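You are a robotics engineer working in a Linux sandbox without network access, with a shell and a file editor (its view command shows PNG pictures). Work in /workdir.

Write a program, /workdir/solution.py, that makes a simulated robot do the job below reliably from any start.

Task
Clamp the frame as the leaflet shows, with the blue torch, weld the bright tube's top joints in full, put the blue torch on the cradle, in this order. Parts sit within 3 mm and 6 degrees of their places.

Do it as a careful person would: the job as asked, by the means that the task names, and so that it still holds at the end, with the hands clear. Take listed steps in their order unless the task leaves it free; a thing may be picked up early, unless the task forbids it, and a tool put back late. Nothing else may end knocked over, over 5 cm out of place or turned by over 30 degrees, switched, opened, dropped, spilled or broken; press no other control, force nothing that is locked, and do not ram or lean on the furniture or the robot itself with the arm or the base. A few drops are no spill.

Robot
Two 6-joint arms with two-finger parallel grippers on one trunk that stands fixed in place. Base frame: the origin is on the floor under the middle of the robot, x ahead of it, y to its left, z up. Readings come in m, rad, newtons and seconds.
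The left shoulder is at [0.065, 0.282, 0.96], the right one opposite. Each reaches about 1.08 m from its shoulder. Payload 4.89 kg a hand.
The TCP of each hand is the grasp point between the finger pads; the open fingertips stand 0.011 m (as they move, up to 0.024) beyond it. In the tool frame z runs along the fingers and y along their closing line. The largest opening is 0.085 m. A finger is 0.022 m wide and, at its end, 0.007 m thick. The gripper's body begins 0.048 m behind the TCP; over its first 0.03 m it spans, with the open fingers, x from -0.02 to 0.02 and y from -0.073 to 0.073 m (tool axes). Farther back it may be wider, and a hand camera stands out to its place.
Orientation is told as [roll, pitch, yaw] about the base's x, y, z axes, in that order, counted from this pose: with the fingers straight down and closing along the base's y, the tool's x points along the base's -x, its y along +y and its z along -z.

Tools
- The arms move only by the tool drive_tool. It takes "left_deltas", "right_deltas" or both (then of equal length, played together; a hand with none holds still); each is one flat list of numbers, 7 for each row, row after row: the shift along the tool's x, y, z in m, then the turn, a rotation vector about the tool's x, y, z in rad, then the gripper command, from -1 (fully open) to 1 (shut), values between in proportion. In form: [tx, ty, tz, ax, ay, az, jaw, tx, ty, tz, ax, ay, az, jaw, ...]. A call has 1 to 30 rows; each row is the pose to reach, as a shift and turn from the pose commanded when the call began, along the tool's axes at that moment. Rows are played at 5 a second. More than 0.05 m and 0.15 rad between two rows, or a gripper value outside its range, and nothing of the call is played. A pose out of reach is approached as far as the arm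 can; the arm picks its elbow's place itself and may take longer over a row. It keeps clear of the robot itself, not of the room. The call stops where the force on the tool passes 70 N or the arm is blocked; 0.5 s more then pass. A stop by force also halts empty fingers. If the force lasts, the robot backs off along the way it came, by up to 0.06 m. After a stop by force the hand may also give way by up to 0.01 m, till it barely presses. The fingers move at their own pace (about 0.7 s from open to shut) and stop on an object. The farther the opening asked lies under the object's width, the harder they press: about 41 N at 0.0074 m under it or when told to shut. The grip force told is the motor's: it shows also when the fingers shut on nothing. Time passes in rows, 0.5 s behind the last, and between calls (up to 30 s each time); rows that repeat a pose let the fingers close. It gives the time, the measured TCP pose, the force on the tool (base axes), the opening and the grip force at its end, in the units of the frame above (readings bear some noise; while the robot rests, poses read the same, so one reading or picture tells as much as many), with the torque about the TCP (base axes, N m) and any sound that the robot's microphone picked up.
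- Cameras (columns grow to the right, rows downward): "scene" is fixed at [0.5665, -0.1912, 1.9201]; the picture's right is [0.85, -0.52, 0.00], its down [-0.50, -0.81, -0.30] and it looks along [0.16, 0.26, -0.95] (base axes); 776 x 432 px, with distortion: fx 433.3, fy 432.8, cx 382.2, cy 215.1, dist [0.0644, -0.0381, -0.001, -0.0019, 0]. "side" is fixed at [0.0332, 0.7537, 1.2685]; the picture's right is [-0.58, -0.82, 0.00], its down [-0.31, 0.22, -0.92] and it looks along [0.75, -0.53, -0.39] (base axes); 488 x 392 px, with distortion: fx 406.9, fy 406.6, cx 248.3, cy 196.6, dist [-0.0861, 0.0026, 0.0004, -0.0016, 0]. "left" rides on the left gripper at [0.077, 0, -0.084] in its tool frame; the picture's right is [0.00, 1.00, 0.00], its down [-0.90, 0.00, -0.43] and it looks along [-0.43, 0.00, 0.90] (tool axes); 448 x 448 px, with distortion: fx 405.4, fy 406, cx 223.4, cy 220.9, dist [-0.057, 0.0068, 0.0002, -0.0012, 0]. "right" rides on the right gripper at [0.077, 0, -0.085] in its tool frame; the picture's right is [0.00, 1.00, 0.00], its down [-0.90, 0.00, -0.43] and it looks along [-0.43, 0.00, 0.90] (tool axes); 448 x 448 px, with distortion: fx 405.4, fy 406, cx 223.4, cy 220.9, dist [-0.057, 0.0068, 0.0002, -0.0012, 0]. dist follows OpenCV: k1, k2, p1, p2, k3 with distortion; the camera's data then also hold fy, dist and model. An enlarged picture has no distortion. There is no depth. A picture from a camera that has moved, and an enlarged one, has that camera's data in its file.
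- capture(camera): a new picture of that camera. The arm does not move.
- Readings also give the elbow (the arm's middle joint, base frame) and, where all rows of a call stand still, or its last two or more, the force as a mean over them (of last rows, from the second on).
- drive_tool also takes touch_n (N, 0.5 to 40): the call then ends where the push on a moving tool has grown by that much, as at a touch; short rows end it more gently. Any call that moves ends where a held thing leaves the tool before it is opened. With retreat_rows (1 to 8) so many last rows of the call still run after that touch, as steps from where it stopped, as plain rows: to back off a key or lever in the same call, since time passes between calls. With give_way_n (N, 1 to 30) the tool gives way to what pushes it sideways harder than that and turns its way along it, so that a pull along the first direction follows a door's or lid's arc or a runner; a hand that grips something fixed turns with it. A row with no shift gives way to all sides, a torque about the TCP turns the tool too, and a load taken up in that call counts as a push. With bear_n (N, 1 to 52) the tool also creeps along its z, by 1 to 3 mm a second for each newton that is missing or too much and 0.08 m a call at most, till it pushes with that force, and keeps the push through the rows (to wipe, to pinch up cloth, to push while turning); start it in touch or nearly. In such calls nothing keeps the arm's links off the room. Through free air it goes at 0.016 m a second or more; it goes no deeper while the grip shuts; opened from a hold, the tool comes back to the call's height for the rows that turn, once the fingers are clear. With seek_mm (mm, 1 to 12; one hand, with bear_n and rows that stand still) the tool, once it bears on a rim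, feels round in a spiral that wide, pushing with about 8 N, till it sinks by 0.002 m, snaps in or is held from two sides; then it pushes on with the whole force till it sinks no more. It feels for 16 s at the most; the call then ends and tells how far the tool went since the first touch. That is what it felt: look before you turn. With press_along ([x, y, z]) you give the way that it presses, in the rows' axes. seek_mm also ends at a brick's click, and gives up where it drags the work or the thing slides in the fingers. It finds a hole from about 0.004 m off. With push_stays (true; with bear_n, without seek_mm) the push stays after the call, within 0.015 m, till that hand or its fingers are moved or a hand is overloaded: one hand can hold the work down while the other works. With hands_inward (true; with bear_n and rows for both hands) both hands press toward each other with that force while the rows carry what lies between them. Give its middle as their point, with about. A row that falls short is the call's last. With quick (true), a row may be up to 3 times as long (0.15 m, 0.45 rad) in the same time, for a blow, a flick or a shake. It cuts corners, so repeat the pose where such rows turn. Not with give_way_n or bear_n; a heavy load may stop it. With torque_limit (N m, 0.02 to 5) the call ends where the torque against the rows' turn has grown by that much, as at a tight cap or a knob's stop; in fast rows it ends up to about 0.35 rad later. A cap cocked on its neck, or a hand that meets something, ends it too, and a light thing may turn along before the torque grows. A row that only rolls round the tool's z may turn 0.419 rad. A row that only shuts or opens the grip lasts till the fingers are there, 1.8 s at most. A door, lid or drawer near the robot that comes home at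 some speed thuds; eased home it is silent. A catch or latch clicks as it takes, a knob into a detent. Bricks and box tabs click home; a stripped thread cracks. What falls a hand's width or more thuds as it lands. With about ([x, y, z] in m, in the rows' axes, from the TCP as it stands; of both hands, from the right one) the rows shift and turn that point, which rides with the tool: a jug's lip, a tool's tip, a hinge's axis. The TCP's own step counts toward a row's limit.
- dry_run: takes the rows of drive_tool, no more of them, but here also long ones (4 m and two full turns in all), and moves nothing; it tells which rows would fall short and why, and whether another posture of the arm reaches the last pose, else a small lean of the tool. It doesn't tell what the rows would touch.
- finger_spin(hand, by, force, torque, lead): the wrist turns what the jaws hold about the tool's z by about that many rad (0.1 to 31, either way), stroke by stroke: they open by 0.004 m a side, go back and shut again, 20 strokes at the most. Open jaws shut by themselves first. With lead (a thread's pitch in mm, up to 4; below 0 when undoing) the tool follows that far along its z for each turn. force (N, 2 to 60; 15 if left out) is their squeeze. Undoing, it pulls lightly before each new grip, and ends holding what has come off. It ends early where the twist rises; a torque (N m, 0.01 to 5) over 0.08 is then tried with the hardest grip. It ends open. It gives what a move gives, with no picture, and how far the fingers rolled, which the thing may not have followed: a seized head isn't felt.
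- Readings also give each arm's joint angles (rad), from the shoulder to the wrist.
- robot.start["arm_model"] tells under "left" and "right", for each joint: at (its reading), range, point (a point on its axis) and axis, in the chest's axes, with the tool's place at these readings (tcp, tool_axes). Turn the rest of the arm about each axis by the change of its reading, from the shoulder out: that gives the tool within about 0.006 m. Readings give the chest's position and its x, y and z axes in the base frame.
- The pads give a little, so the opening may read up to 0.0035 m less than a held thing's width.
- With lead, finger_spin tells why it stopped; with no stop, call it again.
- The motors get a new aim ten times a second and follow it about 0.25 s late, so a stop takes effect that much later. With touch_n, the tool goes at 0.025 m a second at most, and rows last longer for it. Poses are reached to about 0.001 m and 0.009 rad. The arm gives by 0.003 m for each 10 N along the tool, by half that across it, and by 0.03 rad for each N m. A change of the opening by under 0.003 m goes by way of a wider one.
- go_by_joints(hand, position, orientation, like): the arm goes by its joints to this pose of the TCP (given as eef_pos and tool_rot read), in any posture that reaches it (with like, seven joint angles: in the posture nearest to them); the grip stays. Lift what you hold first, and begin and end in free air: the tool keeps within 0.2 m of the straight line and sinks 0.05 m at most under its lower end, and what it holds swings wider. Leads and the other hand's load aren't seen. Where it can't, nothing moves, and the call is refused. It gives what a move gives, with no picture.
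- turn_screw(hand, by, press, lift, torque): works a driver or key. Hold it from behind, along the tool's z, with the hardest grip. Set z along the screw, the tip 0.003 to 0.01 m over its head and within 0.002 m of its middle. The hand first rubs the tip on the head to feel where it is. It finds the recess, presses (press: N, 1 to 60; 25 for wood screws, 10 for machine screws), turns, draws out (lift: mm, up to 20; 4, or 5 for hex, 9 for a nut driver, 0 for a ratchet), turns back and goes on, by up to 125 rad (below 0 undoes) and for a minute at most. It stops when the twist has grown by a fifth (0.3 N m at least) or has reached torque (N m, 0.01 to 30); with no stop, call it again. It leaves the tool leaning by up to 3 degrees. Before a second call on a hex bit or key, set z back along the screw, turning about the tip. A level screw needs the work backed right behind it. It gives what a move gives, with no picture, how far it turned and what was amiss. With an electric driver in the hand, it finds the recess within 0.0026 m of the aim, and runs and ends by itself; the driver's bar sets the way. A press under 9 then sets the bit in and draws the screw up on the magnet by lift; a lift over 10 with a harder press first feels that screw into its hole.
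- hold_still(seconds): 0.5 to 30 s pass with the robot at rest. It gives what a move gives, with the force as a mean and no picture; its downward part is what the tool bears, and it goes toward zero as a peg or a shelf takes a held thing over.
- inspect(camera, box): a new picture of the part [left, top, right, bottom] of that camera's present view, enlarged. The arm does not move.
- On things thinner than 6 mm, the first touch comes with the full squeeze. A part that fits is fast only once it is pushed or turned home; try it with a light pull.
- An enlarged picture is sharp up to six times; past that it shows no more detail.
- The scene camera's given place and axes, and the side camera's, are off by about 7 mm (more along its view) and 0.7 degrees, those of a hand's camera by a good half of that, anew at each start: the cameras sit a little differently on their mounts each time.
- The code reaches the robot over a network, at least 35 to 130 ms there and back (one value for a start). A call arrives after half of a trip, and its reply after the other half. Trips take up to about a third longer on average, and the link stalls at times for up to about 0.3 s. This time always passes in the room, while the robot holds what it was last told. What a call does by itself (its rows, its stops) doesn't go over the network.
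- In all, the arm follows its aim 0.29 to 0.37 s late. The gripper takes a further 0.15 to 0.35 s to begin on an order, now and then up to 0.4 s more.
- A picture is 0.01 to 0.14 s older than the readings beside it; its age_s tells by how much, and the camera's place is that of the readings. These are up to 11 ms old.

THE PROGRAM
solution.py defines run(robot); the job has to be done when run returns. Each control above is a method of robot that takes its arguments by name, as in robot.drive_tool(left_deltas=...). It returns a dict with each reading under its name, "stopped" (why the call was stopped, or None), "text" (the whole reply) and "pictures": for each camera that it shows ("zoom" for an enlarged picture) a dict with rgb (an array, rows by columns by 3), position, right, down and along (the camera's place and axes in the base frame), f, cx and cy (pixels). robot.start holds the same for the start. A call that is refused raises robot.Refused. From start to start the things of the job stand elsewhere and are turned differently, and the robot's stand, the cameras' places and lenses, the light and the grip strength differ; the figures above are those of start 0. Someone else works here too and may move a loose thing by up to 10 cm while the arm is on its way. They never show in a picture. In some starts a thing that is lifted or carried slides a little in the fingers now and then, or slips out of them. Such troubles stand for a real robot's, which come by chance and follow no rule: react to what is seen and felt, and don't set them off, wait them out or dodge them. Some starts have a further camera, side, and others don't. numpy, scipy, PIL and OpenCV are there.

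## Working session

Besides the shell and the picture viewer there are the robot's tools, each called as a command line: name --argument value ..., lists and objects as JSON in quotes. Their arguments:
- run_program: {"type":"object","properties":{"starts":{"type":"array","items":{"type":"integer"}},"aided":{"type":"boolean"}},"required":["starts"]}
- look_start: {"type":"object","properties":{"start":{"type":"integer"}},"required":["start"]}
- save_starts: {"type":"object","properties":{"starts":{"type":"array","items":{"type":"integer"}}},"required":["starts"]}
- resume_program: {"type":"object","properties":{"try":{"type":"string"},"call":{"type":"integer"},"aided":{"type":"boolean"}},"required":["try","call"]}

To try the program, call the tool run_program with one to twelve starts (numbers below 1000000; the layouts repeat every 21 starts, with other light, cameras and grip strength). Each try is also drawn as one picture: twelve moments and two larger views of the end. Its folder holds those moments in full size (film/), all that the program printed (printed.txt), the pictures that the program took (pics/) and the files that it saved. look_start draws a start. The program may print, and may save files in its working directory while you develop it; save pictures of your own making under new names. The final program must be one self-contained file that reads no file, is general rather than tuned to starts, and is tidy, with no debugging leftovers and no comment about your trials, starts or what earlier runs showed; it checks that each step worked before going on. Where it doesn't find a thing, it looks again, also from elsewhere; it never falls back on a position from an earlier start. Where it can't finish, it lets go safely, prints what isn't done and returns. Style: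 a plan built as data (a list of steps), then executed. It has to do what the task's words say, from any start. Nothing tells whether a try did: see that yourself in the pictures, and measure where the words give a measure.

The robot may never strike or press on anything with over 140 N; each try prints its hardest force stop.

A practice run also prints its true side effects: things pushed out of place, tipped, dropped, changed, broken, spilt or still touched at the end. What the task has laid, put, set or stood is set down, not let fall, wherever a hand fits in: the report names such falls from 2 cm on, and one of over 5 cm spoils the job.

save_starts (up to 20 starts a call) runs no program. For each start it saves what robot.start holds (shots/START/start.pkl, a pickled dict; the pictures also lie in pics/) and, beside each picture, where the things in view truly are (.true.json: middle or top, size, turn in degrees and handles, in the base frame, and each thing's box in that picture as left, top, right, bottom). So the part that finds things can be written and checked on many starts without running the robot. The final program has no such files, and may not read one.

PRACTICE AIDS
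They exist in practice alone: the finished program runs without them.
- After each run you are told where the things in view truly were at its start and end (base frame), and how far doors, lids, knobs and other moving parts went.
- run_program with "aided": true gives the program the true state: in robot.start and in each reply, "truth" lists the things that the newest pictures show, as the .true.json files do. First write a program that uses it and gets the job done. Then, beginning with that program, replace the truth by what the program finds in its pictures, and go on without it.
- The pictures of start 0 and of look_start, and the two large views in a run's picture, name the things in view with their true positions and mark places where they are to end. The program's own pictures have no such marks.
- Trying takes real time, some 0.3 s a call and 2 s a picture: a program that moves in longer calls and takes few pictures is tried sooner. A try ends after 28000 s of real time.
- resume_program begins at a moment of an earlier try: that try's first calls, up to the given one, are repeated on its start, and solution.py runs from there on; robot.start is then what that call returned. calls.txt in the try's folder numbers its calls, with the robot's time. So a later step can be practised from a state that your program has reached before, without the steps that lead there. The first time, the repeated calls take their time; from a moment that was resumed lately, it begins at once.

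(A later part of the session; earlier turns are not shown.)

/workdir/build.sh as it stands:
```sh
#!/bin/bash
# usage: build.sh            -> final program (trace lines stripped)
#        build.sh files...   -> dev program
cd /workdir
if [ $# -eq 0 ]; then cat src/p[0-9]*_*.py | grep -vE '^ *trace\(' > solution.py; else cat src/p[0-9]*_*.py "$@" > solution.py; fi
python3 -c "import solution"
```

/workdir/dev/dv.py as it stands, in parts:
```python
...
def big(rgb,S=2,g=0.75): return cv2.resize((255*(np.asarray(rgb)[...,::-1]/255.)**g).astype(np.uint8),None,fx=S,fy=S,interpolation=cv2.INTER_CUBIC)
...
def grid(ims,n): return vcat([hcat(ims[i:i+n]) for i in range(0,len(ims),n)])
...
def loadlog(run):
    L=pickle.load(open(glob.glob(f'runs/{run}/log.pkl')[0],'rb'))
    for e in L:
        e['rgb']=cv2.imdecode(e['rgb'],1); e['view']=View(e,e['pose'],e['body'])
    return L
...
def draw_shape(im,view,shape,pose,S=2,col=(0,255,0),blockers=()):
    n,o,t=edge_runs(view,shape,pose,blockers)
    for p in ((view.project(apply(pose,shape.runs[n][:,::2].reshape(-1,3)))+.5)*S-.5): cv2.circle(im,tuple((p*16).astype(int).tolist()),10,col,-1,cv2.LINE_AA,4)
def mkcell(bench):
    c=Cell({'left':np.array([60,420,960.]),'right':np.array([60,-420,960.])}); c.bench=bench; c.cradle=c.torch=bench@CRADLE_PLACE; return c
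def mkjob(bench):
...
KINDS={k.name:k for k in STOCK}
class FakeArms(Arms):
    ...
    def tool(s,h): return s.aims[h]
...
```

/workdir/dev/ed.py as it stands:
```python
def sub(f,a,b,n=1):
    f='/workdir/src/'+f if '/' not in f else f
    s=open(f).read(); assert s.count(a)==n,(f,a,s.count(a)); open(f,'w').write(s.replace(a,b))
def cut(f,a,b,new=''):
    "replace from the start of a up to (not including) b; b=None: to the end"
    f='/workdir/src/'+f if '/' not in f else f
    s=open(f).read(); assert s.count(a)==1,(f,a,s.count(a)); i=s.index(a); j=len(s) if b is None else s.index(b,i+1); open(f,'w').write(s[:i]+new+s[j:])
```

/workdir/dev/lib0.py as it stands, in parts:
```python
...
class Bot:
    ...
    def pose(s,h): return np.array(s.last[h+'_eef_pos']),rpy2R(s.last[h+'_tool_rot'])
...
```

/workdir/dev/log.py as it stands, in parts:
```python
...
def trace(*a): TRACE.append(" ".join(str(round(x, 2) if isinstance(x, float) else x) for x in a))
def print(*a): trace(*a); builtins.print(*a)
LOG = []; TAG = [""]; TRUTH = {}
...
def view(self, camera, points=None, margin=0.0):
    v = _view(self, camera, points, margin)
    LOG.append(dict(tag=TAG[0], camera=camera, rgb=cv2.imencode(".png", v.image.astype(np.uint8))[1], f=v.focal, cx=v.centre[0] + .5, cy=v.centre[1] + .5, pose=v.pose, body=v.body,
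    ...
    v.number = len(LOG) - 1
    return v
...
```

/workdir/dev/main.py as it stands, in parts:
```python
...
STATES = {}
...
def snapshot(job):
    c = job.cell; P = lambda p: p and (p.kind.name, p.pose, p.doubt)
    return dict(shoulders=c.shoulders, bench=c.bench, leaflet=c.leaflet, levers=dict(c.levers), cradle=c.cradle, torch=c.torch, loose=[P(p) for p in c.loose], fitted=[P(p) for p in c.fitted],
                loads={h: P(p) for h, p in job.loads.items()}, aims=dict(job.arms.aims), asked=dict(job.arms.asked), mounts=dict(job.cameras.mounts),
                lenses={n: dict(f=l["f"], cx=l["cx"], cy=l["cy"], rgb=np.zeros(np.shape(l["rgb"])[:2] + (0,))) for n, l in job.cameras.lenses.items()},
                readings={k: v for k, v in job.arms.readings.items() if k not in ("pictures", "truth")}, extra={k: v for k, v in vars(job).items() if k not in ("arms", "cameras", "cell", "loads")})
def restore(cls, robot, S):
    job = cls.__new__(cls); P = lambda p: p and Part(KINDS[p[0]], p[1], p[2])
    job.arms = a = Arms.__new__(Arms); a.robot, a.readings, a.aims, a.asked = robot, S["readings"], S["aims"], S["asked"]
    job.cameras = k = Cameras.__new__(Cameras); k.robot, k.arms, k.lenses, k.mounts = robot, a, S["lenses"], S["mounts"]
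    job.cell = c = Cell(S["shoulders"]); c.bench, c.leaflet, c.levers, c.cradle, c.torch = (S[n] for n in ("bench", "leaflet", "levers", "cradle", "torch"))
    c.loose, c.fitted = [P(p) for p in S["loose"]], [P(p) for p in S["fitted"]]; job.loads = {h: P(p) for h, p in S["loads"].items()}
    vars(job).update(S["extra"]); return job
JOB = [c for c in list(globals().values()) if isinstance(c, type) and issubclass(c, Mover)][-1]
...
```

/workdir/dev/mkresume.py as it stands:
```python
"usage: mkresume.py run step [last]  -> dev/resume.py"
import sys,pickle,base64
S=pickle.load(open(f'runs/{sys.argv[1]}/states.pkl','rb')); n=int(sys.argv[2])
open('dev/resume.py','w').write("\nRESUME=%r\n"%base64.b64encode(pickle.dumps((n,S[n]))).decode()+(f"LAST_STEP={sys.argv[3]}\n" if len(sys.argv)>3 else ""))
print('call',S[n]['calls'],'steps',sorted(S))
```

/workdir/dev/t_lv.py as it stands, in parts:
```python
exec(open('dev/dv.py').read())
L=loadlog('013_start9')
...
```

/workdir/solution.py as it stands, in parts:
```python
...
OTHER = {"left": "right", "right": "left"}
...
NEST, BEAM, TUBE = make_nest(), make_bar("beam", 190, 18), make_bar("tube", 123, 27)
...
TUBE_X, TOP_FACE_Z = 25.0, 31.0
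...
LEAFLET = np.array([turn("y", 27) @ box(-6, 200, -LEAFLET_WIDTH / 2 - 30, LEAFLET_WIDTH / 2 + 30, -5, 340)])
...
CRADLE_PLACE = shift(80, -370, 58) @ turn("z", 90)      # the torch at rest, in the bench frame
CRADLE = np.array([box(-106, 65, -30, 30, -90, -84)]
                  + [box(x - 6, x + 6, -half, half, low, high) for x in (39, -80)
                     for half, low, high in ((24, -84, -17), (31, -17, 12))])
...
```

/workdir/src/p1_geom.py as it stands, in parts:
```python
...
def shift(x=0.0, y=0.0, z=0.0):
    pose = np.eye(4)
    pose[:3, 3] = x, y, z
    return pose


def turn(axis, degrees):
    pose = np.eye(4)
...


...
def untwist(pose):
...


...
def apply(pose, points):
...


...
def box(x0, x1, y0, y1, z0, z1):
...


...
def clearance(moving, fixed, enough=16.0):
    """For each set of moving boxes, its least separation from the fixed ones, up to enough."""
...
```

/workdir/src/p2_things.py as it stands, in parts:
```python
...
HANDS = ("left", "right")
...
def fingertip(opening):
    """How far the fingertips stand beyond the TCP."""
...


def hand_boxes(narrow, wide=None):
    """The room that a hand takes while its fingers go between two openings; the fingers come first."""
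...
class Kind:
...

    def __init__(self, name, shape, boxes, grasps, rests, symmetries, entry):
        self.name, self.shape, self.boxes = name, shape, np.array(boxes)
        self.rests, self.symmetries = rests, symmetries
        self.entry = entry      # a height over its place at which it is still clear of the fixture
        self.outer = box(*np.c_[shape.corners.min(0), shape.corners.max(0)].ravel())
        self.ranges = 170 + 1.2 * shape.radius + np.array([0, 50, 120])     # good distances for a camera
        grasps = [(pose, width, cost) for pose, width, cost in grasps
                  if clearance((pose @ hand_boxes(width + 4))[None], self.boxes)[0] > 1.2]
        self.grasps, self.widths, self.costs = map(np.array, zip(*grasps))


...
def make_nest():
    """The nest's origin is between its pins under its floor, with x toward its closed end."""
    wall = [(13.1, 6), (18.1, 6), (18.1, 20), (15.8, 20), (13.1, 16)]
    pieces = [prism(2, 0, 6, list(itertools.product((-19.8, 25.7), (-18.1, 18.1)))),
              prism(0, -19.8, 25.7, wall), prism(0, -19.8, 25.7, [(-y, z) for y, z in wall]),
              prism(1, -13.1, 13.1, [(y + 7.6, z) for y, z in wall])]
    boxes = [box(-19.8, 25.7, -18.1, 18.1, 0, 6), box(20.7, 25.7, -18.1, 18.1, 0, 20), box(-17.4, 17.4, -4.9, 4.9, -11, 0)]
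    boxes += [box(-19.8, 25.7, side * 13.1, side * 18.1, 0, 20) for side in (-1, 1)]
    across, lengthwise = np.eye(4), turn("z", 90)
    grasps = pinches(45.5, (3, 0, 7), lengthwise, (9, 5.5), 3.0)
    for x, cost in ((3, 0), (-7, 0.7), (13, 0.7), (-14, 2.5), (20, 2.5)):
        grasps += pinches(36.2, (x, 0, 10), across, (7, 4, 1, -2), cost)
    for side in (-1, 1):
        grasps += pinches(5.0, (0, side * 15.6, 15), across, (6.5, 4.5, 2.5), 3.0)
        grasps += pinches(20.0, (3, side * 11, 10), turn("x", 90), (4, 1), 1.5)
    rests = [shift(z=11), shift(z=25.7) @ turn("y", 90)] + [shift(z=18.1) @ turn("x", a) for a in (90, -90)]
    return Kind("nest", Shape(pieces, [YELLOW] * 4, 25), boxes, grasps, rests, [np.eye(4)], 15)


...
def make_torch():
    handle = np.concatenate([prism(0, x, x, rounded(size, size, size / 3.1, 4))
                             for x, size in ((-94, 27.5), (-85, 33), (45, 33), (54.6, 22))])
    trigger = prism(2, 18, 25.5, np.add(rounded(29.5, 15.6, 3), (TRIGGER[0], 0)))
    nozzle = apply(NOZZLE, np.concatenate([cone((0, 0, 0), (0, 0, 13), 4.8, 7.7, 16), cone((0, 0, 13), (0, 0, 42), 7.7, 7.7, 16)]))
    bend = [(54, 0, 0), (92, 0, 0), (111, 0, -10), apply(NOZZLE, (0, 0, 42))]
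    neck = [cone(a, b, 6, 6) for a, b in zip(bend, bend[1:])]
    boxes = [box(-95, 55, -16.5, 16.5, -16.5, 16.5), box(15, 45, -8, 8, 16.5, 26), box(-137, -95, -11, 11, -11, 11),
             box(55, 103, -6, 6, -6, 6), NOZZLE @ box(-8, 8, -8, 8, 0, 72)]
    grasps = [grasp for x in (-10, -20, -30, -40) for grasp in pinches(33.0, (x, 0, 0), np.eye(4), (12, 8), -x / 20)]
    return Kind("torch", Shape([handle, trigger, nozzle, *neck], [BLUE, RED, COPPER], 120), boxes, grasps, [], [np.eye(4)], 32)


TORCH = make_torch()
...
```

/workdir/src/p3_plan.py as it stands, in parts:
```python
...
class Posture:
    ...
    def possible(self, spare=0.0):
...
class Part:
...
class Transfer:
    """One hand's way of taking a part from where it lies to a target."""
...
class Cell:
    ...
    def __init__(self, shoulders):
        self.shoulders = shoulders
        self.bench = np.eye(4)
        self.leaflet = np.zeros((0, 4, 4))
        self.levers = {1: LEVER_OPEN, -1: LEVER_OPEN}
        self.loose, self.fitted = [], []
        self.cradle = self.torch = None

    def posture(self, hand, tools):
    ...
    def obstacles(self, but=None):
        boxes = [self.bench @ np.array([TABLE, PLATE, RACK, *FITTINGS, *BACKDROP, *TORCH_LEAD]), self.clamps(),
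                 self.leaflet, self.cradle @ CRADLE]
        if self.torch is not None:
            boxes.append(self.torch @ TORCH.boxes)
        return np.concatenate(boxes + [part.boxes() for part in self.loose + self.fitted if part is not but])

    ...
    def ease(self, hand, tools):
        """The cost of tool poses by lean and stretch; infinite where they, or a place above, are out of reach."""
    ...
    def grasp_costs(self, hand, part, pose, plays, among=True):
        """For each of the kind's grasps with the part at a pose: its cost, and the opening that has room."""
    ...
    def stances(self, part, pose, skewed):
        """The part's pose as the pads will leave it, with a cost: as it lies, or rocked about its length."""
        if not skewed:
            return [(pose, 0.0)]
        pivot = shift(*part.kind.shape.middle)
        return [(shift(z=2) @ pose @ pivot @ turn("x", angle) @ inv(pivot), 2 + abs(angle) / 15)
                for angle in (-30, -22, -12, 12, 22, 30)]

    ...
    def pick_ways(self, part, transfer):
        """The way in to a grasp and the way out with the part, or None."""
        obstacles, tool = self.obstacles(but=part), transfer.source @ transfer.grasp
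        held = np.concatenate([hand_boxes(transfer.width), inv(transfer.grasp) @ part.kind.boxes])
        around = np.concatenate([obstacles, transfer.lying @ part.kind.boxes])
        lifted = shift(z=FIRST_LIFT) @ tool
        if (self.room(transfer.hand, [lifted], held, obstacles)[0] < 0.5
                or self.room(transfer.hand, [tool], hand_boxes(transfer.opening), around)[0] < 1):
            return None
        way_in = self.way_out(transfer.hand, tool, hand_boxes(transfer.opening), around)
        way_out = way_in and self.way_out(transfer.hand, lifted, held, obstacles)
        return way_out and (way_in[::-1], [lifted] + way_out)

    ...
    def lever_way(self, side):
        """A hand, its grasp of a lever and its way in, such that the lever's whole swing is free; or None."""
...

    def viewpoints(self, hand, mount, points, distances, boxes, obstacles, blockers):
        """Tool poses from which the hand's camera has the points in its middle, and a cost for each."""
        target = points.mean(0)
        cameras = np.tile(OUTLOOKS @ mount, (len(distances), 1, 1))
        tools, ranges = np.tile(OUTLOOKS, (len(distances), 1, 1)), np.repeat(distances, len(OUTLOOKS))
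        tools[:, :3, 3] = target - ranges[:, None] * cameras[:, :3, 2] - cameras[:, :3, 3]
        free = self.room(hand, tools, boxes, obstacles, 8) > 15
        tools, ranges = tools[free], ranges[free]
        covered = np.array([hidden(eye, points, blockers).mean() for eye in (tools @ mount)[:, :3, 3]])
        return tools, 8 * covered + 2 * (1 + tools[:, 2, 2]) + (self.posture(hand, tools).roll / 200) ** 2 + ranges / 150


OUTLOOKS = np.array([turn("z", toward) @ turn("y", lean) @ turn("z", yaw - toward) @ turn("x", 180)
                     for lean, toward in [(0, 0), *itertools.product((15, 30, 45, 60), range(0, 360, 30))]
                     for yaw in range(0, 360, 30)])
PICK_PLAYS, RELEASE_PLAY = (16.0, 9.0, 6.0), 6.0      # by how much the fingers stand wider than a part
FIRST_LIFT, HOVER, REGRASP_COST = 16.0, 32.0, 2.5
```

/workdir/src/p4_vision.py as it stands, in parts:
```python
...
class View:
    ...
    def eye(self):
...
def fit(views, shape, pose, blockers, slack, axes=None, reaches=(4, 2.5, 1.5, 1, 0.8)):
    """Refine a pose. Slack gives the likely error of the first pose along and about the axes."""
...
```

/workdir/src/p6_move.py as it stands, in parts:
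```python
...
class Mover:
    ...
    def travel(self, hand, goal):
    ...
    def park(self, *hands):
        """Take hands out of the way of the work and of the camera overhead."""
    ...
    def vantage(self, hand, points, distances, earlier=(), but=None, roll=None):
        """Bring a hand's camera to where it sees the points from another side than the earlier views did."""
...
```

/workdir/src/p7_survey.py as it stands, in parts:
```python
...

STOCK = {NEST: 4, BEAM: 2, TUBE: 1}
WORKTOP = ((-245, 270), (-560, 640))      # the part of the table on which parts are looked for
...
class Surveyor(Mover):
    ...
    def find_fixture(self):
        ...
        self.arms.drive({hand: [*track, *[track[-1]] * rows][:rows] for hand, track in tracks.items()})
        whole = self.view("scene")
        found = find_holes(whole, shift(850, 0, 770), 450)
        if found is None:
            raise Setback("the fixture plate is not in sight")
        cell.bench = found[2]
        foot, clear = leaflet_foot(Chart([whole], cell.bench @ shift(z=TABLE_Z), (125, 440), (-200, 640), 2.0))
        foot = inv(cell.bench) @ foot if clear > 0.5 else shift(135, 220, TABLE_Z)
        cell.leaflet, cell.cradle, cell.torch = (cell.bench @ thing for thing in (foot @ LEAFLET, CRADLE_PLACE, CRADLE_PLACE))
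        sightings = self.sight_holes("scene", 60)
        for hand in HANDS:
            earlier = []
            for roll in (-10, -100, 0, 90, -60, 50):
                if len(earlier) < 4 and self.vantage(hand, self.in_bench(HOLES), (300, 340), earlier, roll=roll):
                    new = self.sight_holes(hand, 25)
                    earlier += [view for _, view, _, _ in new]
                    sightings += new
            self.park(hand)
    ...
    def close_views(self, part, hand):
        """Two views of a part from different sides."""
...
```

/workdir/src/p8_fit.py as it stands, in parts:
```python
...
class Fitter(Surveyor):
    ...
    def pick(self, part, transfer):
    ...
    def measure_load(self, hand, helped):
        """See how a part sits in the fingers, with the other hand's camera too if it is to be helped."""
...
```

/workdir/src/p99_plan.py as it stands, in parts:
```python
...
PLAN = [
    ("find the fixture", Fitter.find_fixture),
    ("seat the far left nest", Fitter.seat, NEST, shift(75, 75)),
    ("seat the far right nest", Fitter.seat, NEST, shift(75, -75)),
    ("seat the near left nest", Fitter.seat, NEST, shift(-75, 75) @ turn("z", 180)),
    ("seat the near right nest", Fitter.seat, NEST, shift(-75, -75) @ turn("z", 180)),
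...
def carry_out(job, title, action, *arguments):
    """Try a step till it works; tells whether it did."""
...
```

View /workdir/m1.png

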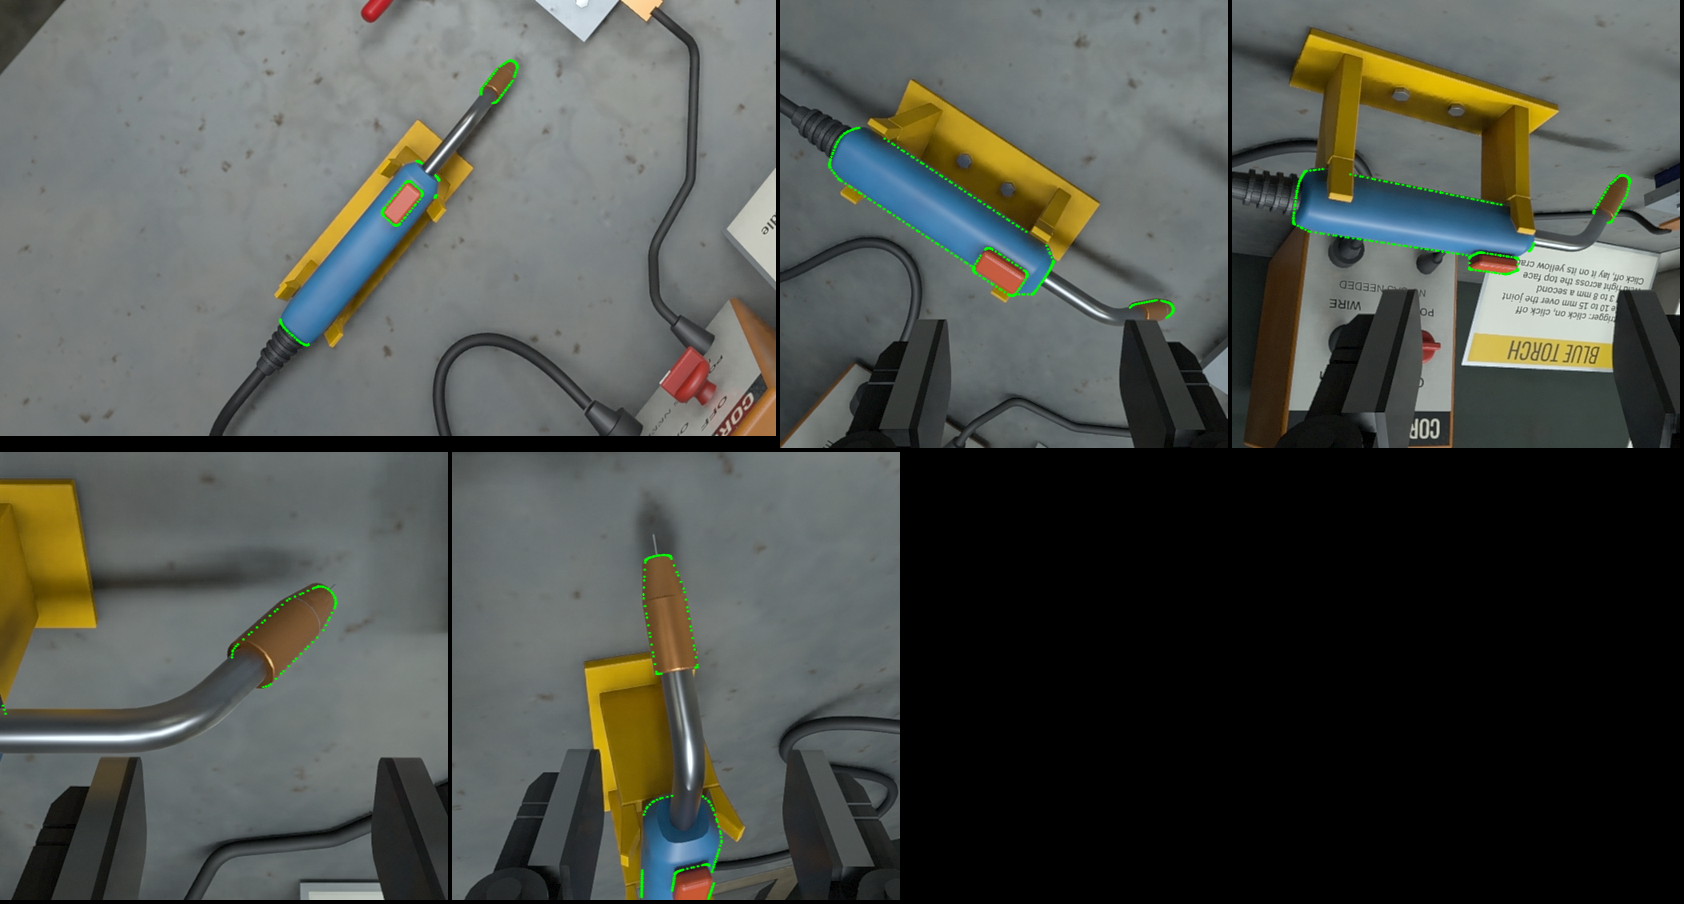

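```bash
cd /workdir; python3 - <<'EOF'
exec(open('dev/ed.py').read())
sub('p3_plan.py','''        self.cradle = self.torch = None
''','''        self.cradle = None
''')
sub('p3_plan.py','''        if self.torch is not None:
            boxes.append(self.torch @ TORCH.boxes)
''','')
sub('p3_plan.py','''    def viewpoints(self''','''    def torch_over(self, side, stance, x, height):
        """The torch's pose with its nozzle at a height over a joint, x along it from its middle."""
        return self.bench @ shift(TUBE_X + x, side * JOINT_Y, TOP_FACE_Z + height) @ stance @ inv(NOZZLE)

    def presses(self, hand, torches, obstacles):
        """Tool poses, in the torch's frame, with the shut fingertips on the trigger; and their costs."""
        tools = inv(torches[0]) @ OUTLOOKS
        tools = tools[tools[:, 2, 2] < -0.6]
        tips = np.array([(x, y, fingertip(0)) for x in (-11, 11) for y in (-7, 7)]) @ tools[:, :3, :3].transpose(0, 2, 1)
        lowest = tips[..., 2].min(1, keepdims=True)
        weights = np.exp((lowest - tips[..., 2]) / 3)[..., None]
        tools[:, :3, 3] = TRIGGER - np.c_[(weights * tips[..., :2]).sum(1) / weights.sum(1), lowest]
        boxes = hand_boxes(0)
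        room = np.min([self.room(hand, torch @ shift(z=height) @ tools, boxes, obstacles, 10)
                       for torch in torches for height in (-6, 25)], axis=0)
        free = (room > 8) & (clearance(shift(z=-5.5) @ tools[:, None] @ boxes, TORCH.boxes[[0, 2, 3]]) > 1)
        costs = 3 * (1 + tools[:, 2, 2]) - room / 8 + (self.posture(hand, torches[0] @ tools).roll / 200) ** 2
        return tools, np.where(free, costs, np.inf)

    def weld_way(self, hand, load, side):
        """For a hand with the torch in it: a cost, how the nozzle stands over a joint and how the other hand clicks."""
        boxes, obstacles = np.concatenate([hand_boxes(33), load @ TORCH.boxes]), self.obstacles()
        best = (np.inf, None, None)
        for extra, stance in STANCES:
            torches = np.array([self.torch_over(side, stance, x, height) for x in (-20, 20) for height in (STANDOFF, 45)])
            tools = torches @ inv(load)
            if extra - 2 < best[0] and self.room(hand, tools, boxes, obstacles, 10).min() > 5:
                holder = np.concatenate([tools[0] @ hand_boxes(33), self.posture(hand, tools[0]).boxes()])
                presses, costs = self.presses(OTHER[hand], torches[:1], np.concatenate([obstacles, holder]))
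                costs += np.where(self.posture(OTHER[hand], torches[:, None] @ presses).possible(10).all(0), extra, np.inf)
                best = min(best, (costs.min(), stance, presses[costs.argmin()]), key=lambda option: option[0])
        return best

    def viewpoints(self''')
sub('p3_plan.py','''PICK_PLAYS, RELEASE''','''STANCES = sorted(((abs(yaw - 90) / 30 + abs(tilt) / 8, turn("z", yaw) @ turn("y", tilt))
                  for yaw in (60, 75, 90, 105, 120) for tilt in (0, -8, 8)), key=lambda option: option[0])
STANDOFF = 12.5
PICK_PLAYS, RELEASE''')
sub('p7_survey.py','''        cell.leaflet, cell.cradle, cell.torch = (cell.bench @ thing for thing in (foot @ LEAFLET, CRADLE_PLACE, CRADLE_PLACE))
''','''        cell.leaflet, cell.cradle = (cell.bench @ thing for thing in (foot @ LEAFLET, CRADLE_PLACE))
        cell.loose = [Part(TORCH, cell.cradle, 1.0)]
''',2)
sub('p7_survey.py','STOCK = {NEST: 4, BEAM: 2, TUBE: 1}','STOCK = {NEST: 4, BEAM: 2, TUBE: 1, TORCH: 1}')
sub('dev/main.py','cradle=c.cradle, torch=c.torch,','cradle=c.cradle,')
sub('dev/main.py','''c.cradle, c.torch = (S[n] for n in ("bench", "leaflet", "levers", "cradle", "torch"))''','''c.cradle = (S[n] for n in ("bench", "leaflet", "levers", "cradle"))''')
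sub('dev/main.py','''    vars(job).update''','''    if "torch" in S: c.cradle = c.bench @ CRADLE_PLACE; c.loose.append(Part(TORCH, c.cradle, 1.0))
    vars(job).update''')
sub('dev/dv.py','c.cradle=c.torch=bench@CRADLE_PLACE','c.cradle=bench@CRADLE_PLACE')
EOF
cat > dev/t_wp.py <<'EOF'
exec(open('dev/dv.py').read())
for bx,by in ((845,100),(895,-50),(845,-50)):
    c=mkcell(shift(bx,by,772)); c.shoulders={'left':np.array([65,282,960.]),'right':np.array([65,-282,960.])}
    c.shoulders=pickle.load(open('runs/012_start2/states.pkl','rb'))[1]['shoulders']
    c.levers={1:62,-1:62}
    for side in (-1,1):
        w=c.lever_way(side); print('lever',side,w and (w[0],w[1][:3,:3].round(2).tolist())); c.levers[side]=2
    torch=Part(TORCH,c.cradle)
    costs,op=c.grasp_costs('right',torch,torch.pose,PICK_PLAYS)
    for k in np.nonzero(np.isfinite(costs))[0]:
        g=TORCH.grasps[k]; lean=np.degrees(np.arctan2(g[0,2],-g[2,2])); s=apply(g,(0,0,fingertip(33)-12))
        if abs(s[2])>.1 or round(s[0]) not in (-20,-40) or lean<-1 or round(lean)%20: continue
        t=time.time(); W=[c.weld_way('right',inv(g),side) for side in (-1,1)]
        print(round(s[0]),round(lean),'cam nozzle' if g[0,0]>0 else 'cam cable',round(costs[k],1),round(float(c.posture('right',torch.pose@g).roll)),[(round(w[0],1),w[1] is not None and untwist(w[1])[3:].round().tolist(),w[2] is not None and w[2][:3,2].round(1).tolist()) for w in W],round(time.time()-t,1))
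print(c.shoulders)
EOF
timeout 500 python3 -u dev/t_wp.py | sed 's/np.float64//g'
```

```text
lever -1 ('right', [[1.0, -0.0, -0.0], [-0.0, -1.0, 0.0], [-0.0, 0.0, -1.0]])
lever 1 ('left', [[-1.0, 0.0, 0.0], [0.0, 1.0, 0.0], [-0.0, 0.0, -1.0]])
-20 40 cam nozzle 1.0 76 [((-0.5), [0.0, 0.0, 60.0], [-0.3, -0.4, -0.8]), ((0.7), [4.0, -7.0, 60.0], [-0.4, -0.4, -0.8])] 0.3
-20 20 cam cable 0.3 -96 [(inf, False, False), (inf, False, False)] 0.0
-20 20 cam nozzle 0.3 84 [(inf, False, False), (inf, False, False)] 0.0
-20 0 cam cable 0.3 -90 [(inf, False, False), (inf, False, False)] 0.0
-20 0 cam nozzle 0.3 90 [(inf, False, False), (inf, False, False)] 0.0
-40 40 cam nozzle 1.0 74 [((-0.5), [0.0, 0.0, 60.0], [-0.3, -0.4, -0.8]), ((0.4), [4.0, -7.0, 60.0], [-0.2, -0.4, -0.9])] 0.2
-40 20 cam cable 0.3 -98 [(inf, False, False), (inf, False, False)] 0.0
-40 20 cam nozzle 0.3 82 [(inf, False, False), (inf, False, False)] 0.0
-40 0 cam cable 0.3 -92 [(inf, False, False), (inf, False, False)] 0.0
-40 0 cam nozzle 0.3 88 [(inf, False, False), (inf, False, False)] 0.0
lever -1 ('right', [[1.0, -0.0, -0.0], [-0.0, -1.0, 0.0], [-0.0, 0.0, -1.0]])
lever 1 ('left', [[-1.0, 0.0, 0.0], [0.0, 1.0, 0.0], [-0.0, 0.0, -1.0]])
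lever -1 ('right', [[1.0, -0.0, -0.0], [-0.0, -1.0, 0.0], [-0.0, 0.0, -1.0]])
lever 1 ('left', [[-1.0, 0.0, 0.0], [0.0, 1.0, 0.0], [-0.0, 0.0, -1.0]])
-20 40 cam nozzle 1.5 64 [((-1.5), [0.0, 0.0, 90.0], [-0.3, -0.4, -0.8]), ((-0.5), [0.0, 0.0, 75.0], [-0.2, -0.6, -0.8])] 0.3
-20 20 cam cable 0.5 -107 [((-0.3), [6.0, -6.0, 90.0], [-0.4, -0.4, -0.8]), (inf, False, False)] 0.1
-20 20 cam nozzle 0.5 73 [(inf, False, False), (inf, False, False)] 0.1
-20 0 cam cable 0.1 -100 [(inf, False, False), (inf, False, False)] 0.3
-20 0 cam nozzle 0.1 80 [(inf, False, False), (inf, False, False)] 0.2
-40 40 cam nozzle 1.6 62 [((-1.5), [0.0, 0.0, 90.0], [-0.3, -0.4, -0.8]), ((-1.0), [0.0, 0.0, 75.0], [-0.4, -0.2, -0.9])] 0.1
-40 20 cam cable 0.5 -108 [((-0.5), [0.0, 0.0, 60.0], [-0.3, -0.4, -0.8]), ((0.6), [4.0, -7.0, 60.0], [-0.2, -0.4, -0.9])] 0.3
-40 20 cam nozzle 0.5 72 [((0.6), [6.0, -6.0, 90.0], [-0.4, -0.4, -0.8]), ((1.7), [4.0, -7.0, 60.0], [-0.2, -0.8, -0.6])] 0.3
-40 0 cam cable 0.1 -102 [(inf, False, False), (inf, False, False)] 0.0
-40 0 cam nozzle 0.1 78 [(inf, False, False), (inf, False, False)] 0.0
{'left': array([ 60. , 420.1, 959.9]), 'right': array([  60. , -419.9,  959.9])}
```

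```bash
cd /workdir; python3 - <<'EOF'
exec(open('dev/ed.py').read())
sub('p2_things.py','''grasps, rests, symmetries, entry):''','''grasps, rests, symmetries, entry, axis=0):''')
sub('p2_things.py','''        self.outer = box(''','''        self.pivot = shift(z=axis)      # on the line along x about which the pads can rock it
        self.outer = box(''')
sub('p2_things.py','[np.eye(4)], 15)','[np.eye(4)], 16, 10)')
sub('p3_plan.py','pivot = shift(*part.kind.shape.middle)','pivot = part.kind.pivot')
sub('p3_plan.py','shift(z=FIRST_LIFT)','shift(z=part.kind.entry)')
sub('p3_plan.py','FIRST_LIFT, HOVER, REGRASP_COST = 16.0, 32.0','HOVER, REGRASP_COST = 32.0')
sub('p3_plan.py','for yaw in (60, 75, 90, 105, 120)','for yaw in (45, 60, 75, 90, 105, 120)')
sub('p3_plan.py','''    def viewpoints(self''','''    def torch_transfer(self, torch):
        """The best way to take the torch so that both joints can be welded, or None."""
        joints = np.array([[self.torch_over(side, stance, 20, STANDOFF) for _, stance in STANCES] for side in (-1, 1)])
        extras, options = np.array([extra for extra, _ in STANCES])[:, None], []
        for hand, (source, extra) in itertools.product(HANDS, self.stances(torch, torch.pose, False) + self.stances(torch, torch.pose, True)):
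            costs, openings = self.grasp_costs(hand, torch, source, PICK_PLAYS[:1])
            costs += extra + TORCH.costs
            welding = (self.ease(hand, joints[:, :, None] @ TORCH.grasps) + extras).min(1).sum(0)
            options += [(costs[k] + welding[k], Transfer(costs[k], hand, TORCH.grasps[k], TORCH.widths[k], openings[k], torch.pose, source, source))
                        for k in np.nonzero(np.isfinite(costs + welding))[0]]
        found = []
        for _, transfer in sorted(options, key=lambda option: option[0])[:60]:
            transfer.cost += sum(self.weld_way(transfer.hand, inv(transfer.grasp), side, torch)[0] for side in (-1, 1))
            if len(found) < 8 and np.isfinite(transfer.cost) and self.pick_ways(torch, transfer):
                found.append(transfer)
            if len(found) == 8:
                break
        return min(found, key=lambda transfer: transfer.cost, default=None)

    def viewpoints(self''')
sub('p3_plan.py','def weld_way(self, hand, load, side):','def weld_way(self, hand, load, side, but=None):')
sub('p3_plan.py','load @ TORCH.boxes]), self.obstacles()','load @ TORCH.boxes]), self.obstacles(but)')
sub('p2_things.py','(12, 8), -x / 20)]','(13,), -x / 20)]')
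EOF
cat > dev/t_wp.py <<'EOF'
exec(open('dev/dv.py').read())
for bx,by in ((845,100),(845,0),(845,-50),(895,-50),(895,100),(795,0),(945,0)):
    c=mkcell(shift(bx,by,772)); c.levers={1:2,-1:2}
    torch=Part(TORCH,c.cradle); c.loose=[torch]; t=time.time()
    T=c.torch_transfer(torch)
    if not T: print(bx,by,None); continue
    g=T.grasp; lean=np.degrees(np.arctan2(g[0,2],-g[2,2])); s=apply(g,(0,0,fingertip(33)-13))
    W=[c.weld_way(T.hand,inv(g),side,torch) for side in (-1,1)]
    print(bx,by,T.hand,round(T.cost,1),'s',round(s[0]),'lean',round(lean),'cam nozzle' if g[0,0]>0 else 'cam cable','skew',untwist(inv(T.lying)@T.source)[3].round(),[(round(w[0],1),untwist(w[1])[3:].round().tolist(),w[2][:3,2].round(1).tolist()) for w in W],round(time.time()-t,1))
EOF
timeout 500 python3 -u dev/t_wp.py | sed 's/np.float64//g'
```

```text
845 100 right 2.3 s -20 lean 40 cam nozzle skew 0.0 [((-0.5), [0.0, 0.0, 60.0], [-0.3, -0.4, -0.8]), ((0.7), [4.0, -7.0, 60.0], [-0.4, -0.4, -0.8])] 6.0
845 0 right 0.9 s -20 lean 40 cam nozzle skew 0.0 [((-0.9), [0.0, 0.0, 75.0], [-0.4, -0.2, -0.9]), ((-0.4), [0.0, 0.0, 60.0], [-0.3, -0.4, -0.8])] 5.7
845 -50 right 0.4 s -10 lean 30 cam cable skew 0.0 [((-1.0), [0.0, 0.0, 75.0], [-0.4, -0.2, -0.9]), ((0.0), [5.0, -7.0, 75.0], [-0.5, -0.2, -0.8])] 5.1
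895 -50 right 6.1 s -20 lean 40 cam nozzle skew -12.0 [((0.0), [0.0, 0.0, 60.0], [-0.1, -0.7, -0.7]), ((0.7), [4.0, -7.0, 60.0], [-0.4, -0.4, -0.8])] 6.0
895 100 None
795 0 right -1.2 s -10 lean 30 cam cable skew 0.0 [((-1.6), [0.0, 0.0, 90.0], [-0.4, -0.0, -0.9]), ((-0.7), [6.0, -6.0, 90.0], [-0.3, -0.0, -1.0])] 9.7
945 0 None
```

```bash
cd /workdir; python3 dev/mkresume.py 012_start0 8; cat > dev/e7.py <<'EOF'

def mark(job, n, tag):
    STATES[n] = dict(snapshot(job), calls=job.arms.robot.calls); TAG[0] = tag; trace("==", n, tag, "call", job.arms.robot.calls, "view", len(LOG), job.arms.robot.t)
def experiment(job):
    cell, arms = job.cell, job.arms
    for n in (8, 9):
        mark(job, n, PLAN[n][0]); carry_out(job, *PLAN[n])
    mark(job, 10, "torch")
    torch = next(p for p in cell.loose if p.kind is TORCH)
    views = job.close_views(torch, "right")
    found = fit(views, TORCH.shape, torch.pose, cell.cradle @ CRADLE, (3, 3, 3, 2, 2, 2), torch.pose)
    trace(found.support, untwist(inv(torch.pose) @ found.pose)); torch.pose = found.pose; torch.doubt = 0.5
    T = cell.torch_transfer(torch)
    job.pick(torch, T); hand = T.hand
    r = arms.robot.hold_still(seconds=1); trace("hold", r[hand + "_ft_force"], r[hand + "_wrist_torque"], r[hand + "_opening"], untwist(T.grasp))
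    mark(job, 11, "held")
    job.measure_load(hand, True)
    cost, stance, press = cell.weld_way(hand, job.loads[hand].pose, -1)
    job.park(OTHER[hand])
    job.travel(hand, cell.torch_over(-1, stance, -15, 45) @ inv(job.loads[hand].pose))
    r = arms.robot.hold_still(seconds=1); trace("hold", r[hand + "_ft_force"], r[hand + "_wrist_torque"], r[hand + "_opening"])
    job.measure_load(hand, True)
    seen = []
    for k in range(3):
        tip = apply(arms.tool(hand) @ job.loads[hand].pose @ NOZZLE, [(0, 0, -45), (0, 0, 0), (0, 0, 42)])
        if job.vantage(OTHER[hand], tip, (200, 240, 280), seen): seen.append(job.view(OTHER[hand], tip, 25))
    mark(job, 12, "over")
EOF
./build.sh dev/log.py dev/main.py dev/resume.py dev/e7.py
```

```text
call 261 steps [0, 1, 2, 3, 4, 5, 6, 7, 8]
```

resume_program --try "012_start0" --call 261 --aided true

```text
start 0: the program ran to its end; ended at 757 s after 78 calls; force stops 0; side effects: small torch is still touched; picture: runs/014_start0/film.png
truly, at the start (base frame, m): yellow nest middle [0.671, 0.374, 0.756], turned -94.0 degrees; yellow nest middle [0.637, 0.136, 0.754], turned 10.0 degrees; yellow nest middle [0.684, 0.306, 0.756], turned -89.0 degrees; yellow nest middle [0.771, -0.178, 0.756], turned -105.0 degrees; dark beam middle [0.833, 0.452, 0.752], turned 153.0 degrees; dark beam middle [0.915, 0.582, 0.752], turned -172.0 degrees; bright tube middle [0.677, 0.494, 0.752], turned 114.0 degrees; blue torch middle [0.925, -0.259, 0.806], turned -90.0 degrees; cradle top [0.925, -0.27, 0.813], turned -90.0 degrees; right fixture clamp lever middle [0.817, -0.113, 0.833], turned to 60.0 degrees (shut 0.0, open 60.0); right fixture clamp arm middle [0.817, -0.018, 0.861], turned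 to 80.0 degrees (shut -2.0, open 82.0); left fixture clamp arm middle [0.817, 0.218, 0.861], turned to 80.0 degrees (shut -2.0, open 82.0); left fixture clamp lever middle [0.817, 0.313, 0.833], turned to 60.0 degrees (shut 0.0, open 60.0); blue torch trigger middle [0.925, -0.24, 0.853], slid to -0.0 (shut 0.0, open 0.005)
truly, at the end (base frame, m): yellow nest middle [0.923, 0.175, 0.776], turned 90.0 degrees; yellow nest middle [0.767, 0.175, 0.776], turned -90.0 degrees; yellow nest middle [0.923, 0.025, 0.776], turned 90.0 degrees; yellow nest middle [0.767, 0.025, 0.776], turned -90.0 degrees; dark beam middle [0.845, 0.025, 0.79], turned 180.0 degrees; dark beam middle [0.846, 0.175, 0.79], turned 180.0 degrees; bright tube middle [0.87, 0.099, 0.79], turned 90.0 degrees; blue torch middle [0.812, -0.042, 0.957], turned -120.0 degrees; cradle top [0.925, -0.27, 0.813], turned -90.0 degrees; blue torch trigger middle [0.832, -0.005, 0.985], slid to -0.0 (shut 0.0, open 0.005); right fixture clamp lever middle [0.817, -0.052, 0.871], turned to 0.0 degrees (shut 0.0, open 60.0); right fixture clamp arm middle [0.817, 0.01, 0.823], turned to 0.0 degrees (shut -2.0, open 82.0); left fixture clamp arm middle [0.817, 0.19, 0.823], turned to 0.0 degrees (shut -2.0, open 82.0); left fixture clamp lever middle [0.817, 0.252, 0.871], turned to 0.0 degrees (shut 0.0, open 60.0); blue torch lead middle [0.867, -0.296, 0.849]; orange welder switch middle [1.158, -0.194, 0.88], turned to 90.0 degrees (shut 0.0, open 90.0)
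truly, parts that move: right fixture clamp lever turns from 0 (shut) to 60 (open) degrees: 60 at the start, -0 to 60 on the way, 0 at the end; right fixture clamp arm turns from -2 (shut) to 82 (open) degrees: 80 at the start, 0 to 80 on the way, 0 at the end; left fixture clamp arm turns from -2 (shut) to 82 (open) degrees: 80 at the start, 0 to 80 on the way, 0 at the end; left fixture clamp lever turns from 0 (shut) to 60 (open) degrees: 60 at the start, -0 to 60 on the way, 0 at the end; blue torch trigger slides from 0 (shut) to 5 (open) mm: -0 at the start, -0 to -0 on the way, -0 at the end; orange welder switch turns from 0 (shut) to 90 (open) degrees: 90 at the start, 90 to 90 on the way, 90 at the end; orange welder dial turns from -120 (shut) to 120 (open) degrees: -0 at the start, -0 to -0 on the way, -0 at the end
```

```bash
cd /workdir; cat runs/014_start0/trace.txt | cut -c1-190 | sed 's/np.float64//g' | awk '/== 9/{s=1} /== 10/{s=0} !(s && /swing/)'
```

```text
== 8 shut the right clamp call 261 view 0 0
   lever -1 scene 688.36 0.26 61.5
  lever way right [   0.    0.  102. -180.    0.    0.]
  grip 19.5 [-3.  -0.6  0.7]
  swing 56.69 [ -0.48   3.87   2.64 -56.78   0.12  -0.46] [-2.8 -5.3  0.5] [-0.12, 0.07, -0.1] 19.5
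  swing 51.88 [ -0.56   3.53   3.09 -51.91   0.2   -0.41] [ 1.9 -2.8  2.9] [0.09, 0.15, -0.22] 19.5
  swing 47.08 [ -0.66   3.41   3.18 -47.33   0.29  -0.37] [-1.2 -3.9  3. ] [-0.02, -0.01, -0.09] 19.5
  swing 42.27 [ -0.4    2.98   3.46 -42.28   0.08  -0.21] [-0.5 -4.   4.7] [0.01, -0.01, -0.19] 19.5
  swing 37.46 [ -0.67   2.93   3.81 -37.7    0.22  -0.28] [ 0.6 -4.6  3.9] [0.03, 0.23, -0.06] 19.5
  swing 32.65 [ -0.65   2.51   4.01 -32.83   0.24  -0.4 ] [ 1.1 -5.2  4.5] [-0.08, 0.08, -0.06] 19.5
  swing 27.85 [ -0.61   2.3    4.22 -28.07   0.22  -0.41] [ 0.3 -1.9  5.4] [0.08, 0.19, 0.03] 19.5
  swing 23.04 [ -0.49   1.95   4.27 -23.49   0.18  -0.3 ] [-0.8 -2.1  5.8] [0.09, 0.07, -0.29] 19.5
  swing 18.23 [ -0.75   1.73   4.33 -18.56   0.28  -0.29] [ 2.3 -1.   3.9] [0.08, 0.05, -0.12] 19.5
  swing 13.42 [ -0.56   1.66   4.62 -13.69   0.22  -0.42] [-0.6 -1.4  5.8] [0.04, 0.1, 0.02] 19.5
  swing 8.62 [-0.56  1.26  4.7  -8.71  0.25 -0.26] [-1.5  0.6  6.8] [-0.03, -0.11, -0.06] 19.5
  swing 3.81 [-0.73  0.58  4.82 -3.61  0.29 -0.21] [1.  5.4 4.5] [-0.15, 0.07, -0.05] 19.5
   [drive_tool t=612.3] heard: click
  swing -1.0 [-0.61  3.38  4.33 -0.69  0.29 -0.44] [ -2.4 -11.7   7.6] [0.8, 0.12, 0.03] 19.5
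   lever -1 scene 247.4 4.47 1.5
   lever -1 scene 48.8 141.91 69.5
   lever -1 scene 16.57 10.15 1.5
   lever -1 left 816.18 1.19 3.0
== 9 shut the left clamp call 288 view 3 627.0
   lever 1 scene 684.97 0.11 61.5
  lever way left [  0.   0. 102.   0. 180.   0.]
  grip 19.4 [0.7 0.6 0.1]
   [drive_tool t=659.6] heard: click
   lever 1 scene 505.96 0.7 2.5
== 10 torch call 311 view 5 669.5
0.56 [ 0.58 -0.38 -0.37 -0.48  0.05  0.38]
  grip 34.1 [ 0.1  0.  -0.8] [0.0, 0.04, 0.0] [ 0.15  0.12 -0.44  0.16 -0.13 -0.06]
hold [-0.1, 0.5, -3.6] [0.02, 0.03, 0.02] 0.03 [-27.41   0.     8.83 169.14   0.    61.56]
== 11 held call 323 view 8 700.9
  load 2 0.53 597 [ 0.62 -0.62  0.02  0.27  0.5   0.79] [0.15 0.14 0.11 0.12 0.09 0.22]
hold [0.4, 0.4, -3.4] [0.13, -0.07, 0.05] 0.03
  load 2 0.66 631 [-0.65 -0.19 -0.11  0.26 -0.3   0.58] [0.1  0.23 0.15 0.17 0.07 0.32]
== 12 over call 339 view 15 756.9
```

```bash
cd /workdir; cat > dev/t_show.py <<'EOF'
"usage: t_show.py run n,n,n [cols] [scale]"
exec(open('dev/dv.py').read())
L=loadlog(sys.argv[1]); ims=[]; S=float(sys.argv[4]) if len(sys.argv)>4 else 1
for n in eval(sys.argv[2]+','):
    e=L[n]; im=big(e['rgb'],S,.75)
    for h,l in e['loads'].items():
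        if l and len(sys.argv)<6: draw_shape(im,e['view'],KINDS[l[0]].shape,e['tools'][h]@l[1],S)
    cv2.putText(im,f"{n%len(L)} {e['camera']} t={e['t']}",(4,16),0,.5,(0,255,255),1); ims.append(im)
cv2.imwrite('m1.png',grid(ims,int(sys.argv[3]) if len(sys.argv)>3 else 4))
EOF
timeout 100 python3 dev/t_show.py 014_start0 -8,-7,-6,-5,-4,-3,-2,-1
```

```text
(no output)
```

View /workdir/m1.png

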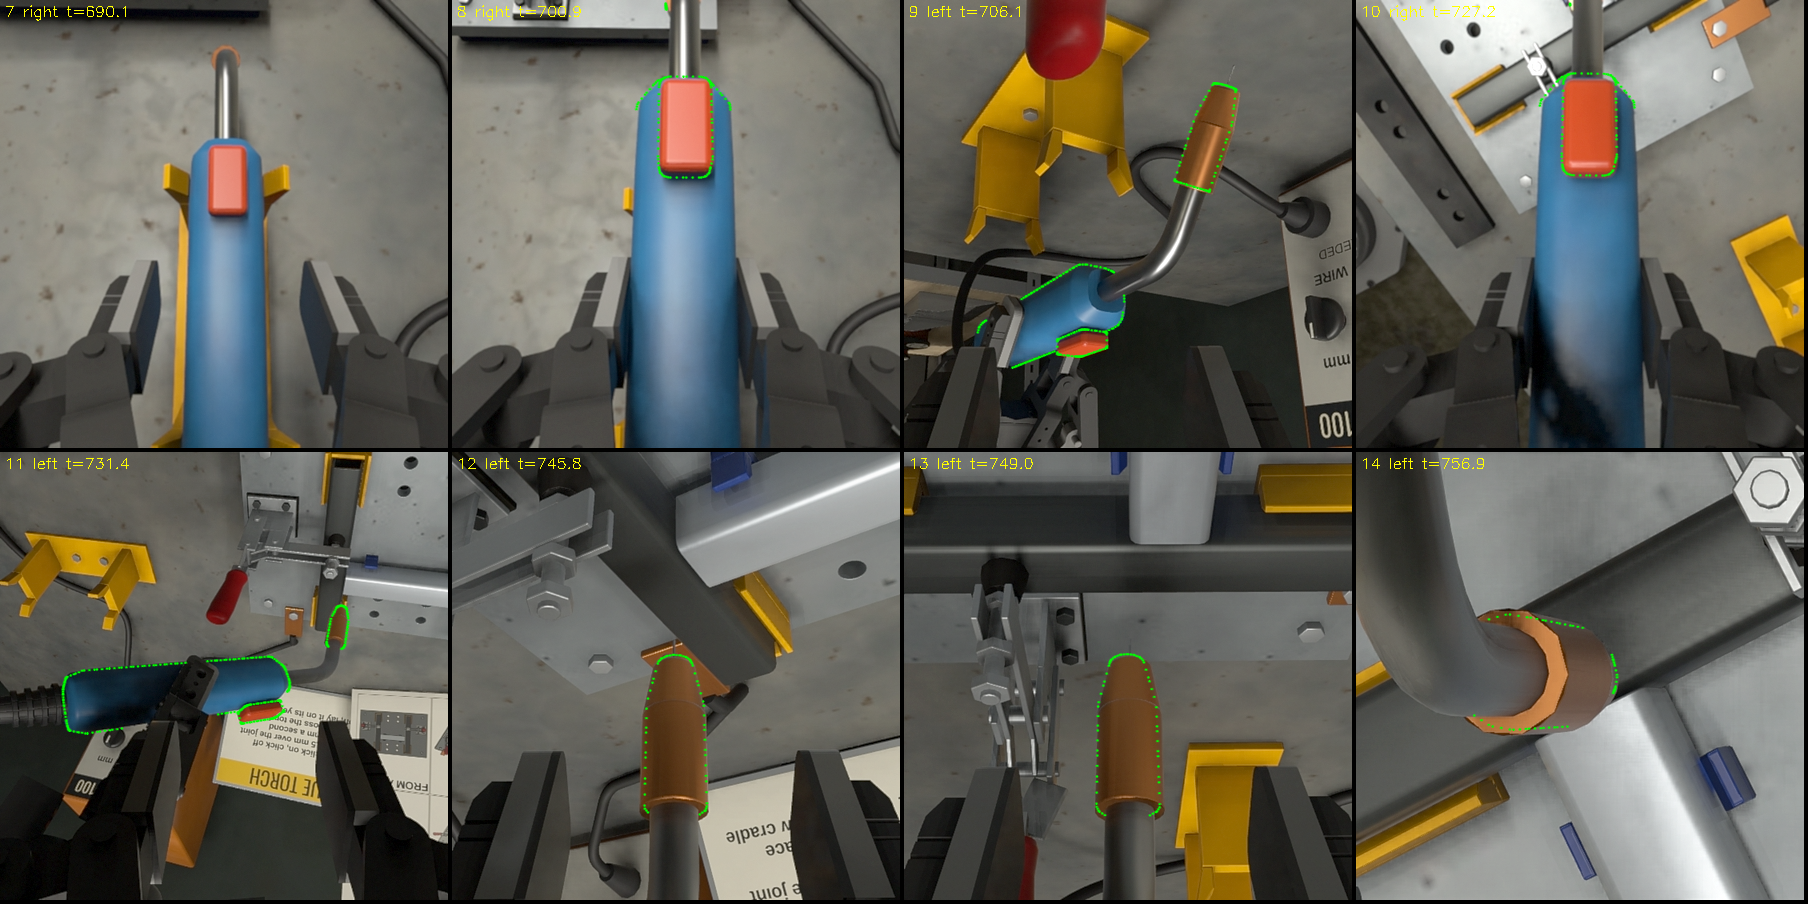

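```bash
cd /workdir; cat runs/014_start0/trace.txt | cut -c1-190 | sed 's/np.float64//g' | awk '/== 9/{s=1} /== 10/{s=0} (s && /swing/)' | sed -n '1p;2p;6p;11,13p'; sed -n 262,275p runs/014_start0/calls.txt
```

```text
  swing 56.69 [ -1.27  -0.46  -0.32 -56.61   0.12   0.15] [-4.8  1.3 -0.1] [-0.08, 0.03, -0.05] 19.4
  swing 51.88 [ -1.02  -0.47  -0.5  -51.62   0.26   0.41] [-2.9  1.2  0.1] [0.0, 0.09, 0.12] 18.8
  swing 32.65 [ -1.2   -0.16  -0.71 -32.6    0.32   0.35] [-5.7 -0.7  0. ] [0.01, 0.04, 0.24] 18.8
  swing 8.62 [-1.5   0.16 -0.47 -8.48  0.21  0.26] [-3.5 -0.7 -2.5] [0.22, 0.04, 0.25] 19.8
  swing 3.81 [-0.96 -1.53 -0.05 -3.9  -0.    0.07] [-2.7 -2.7  0. ] [0.05, 0.11, 0.02] 19.3
  swing -1.0 [-0.56  3.28 -0.97 -0.69 -0.12  0.18] [-7.3 17.5 -2.3] [-1.1, -0.05, 0.1] 19.9
262 574.6 s drive_tool
263 576.6 s drive_tool
264 580.9 s drive_tool
265 581.0 s inspect
266 583.3 s drive_tool
267 587.9 s drive_tool
268 592.2 s drive_tool
269 594.4 s drive_tool
270 595.7 s drive_tool
271 597.1 s drive_tool
272 598.5 s drive_tool
273 599.9 s drive_tool
274 601.3 s drive_tool
275 602.6 s drive_tool
```

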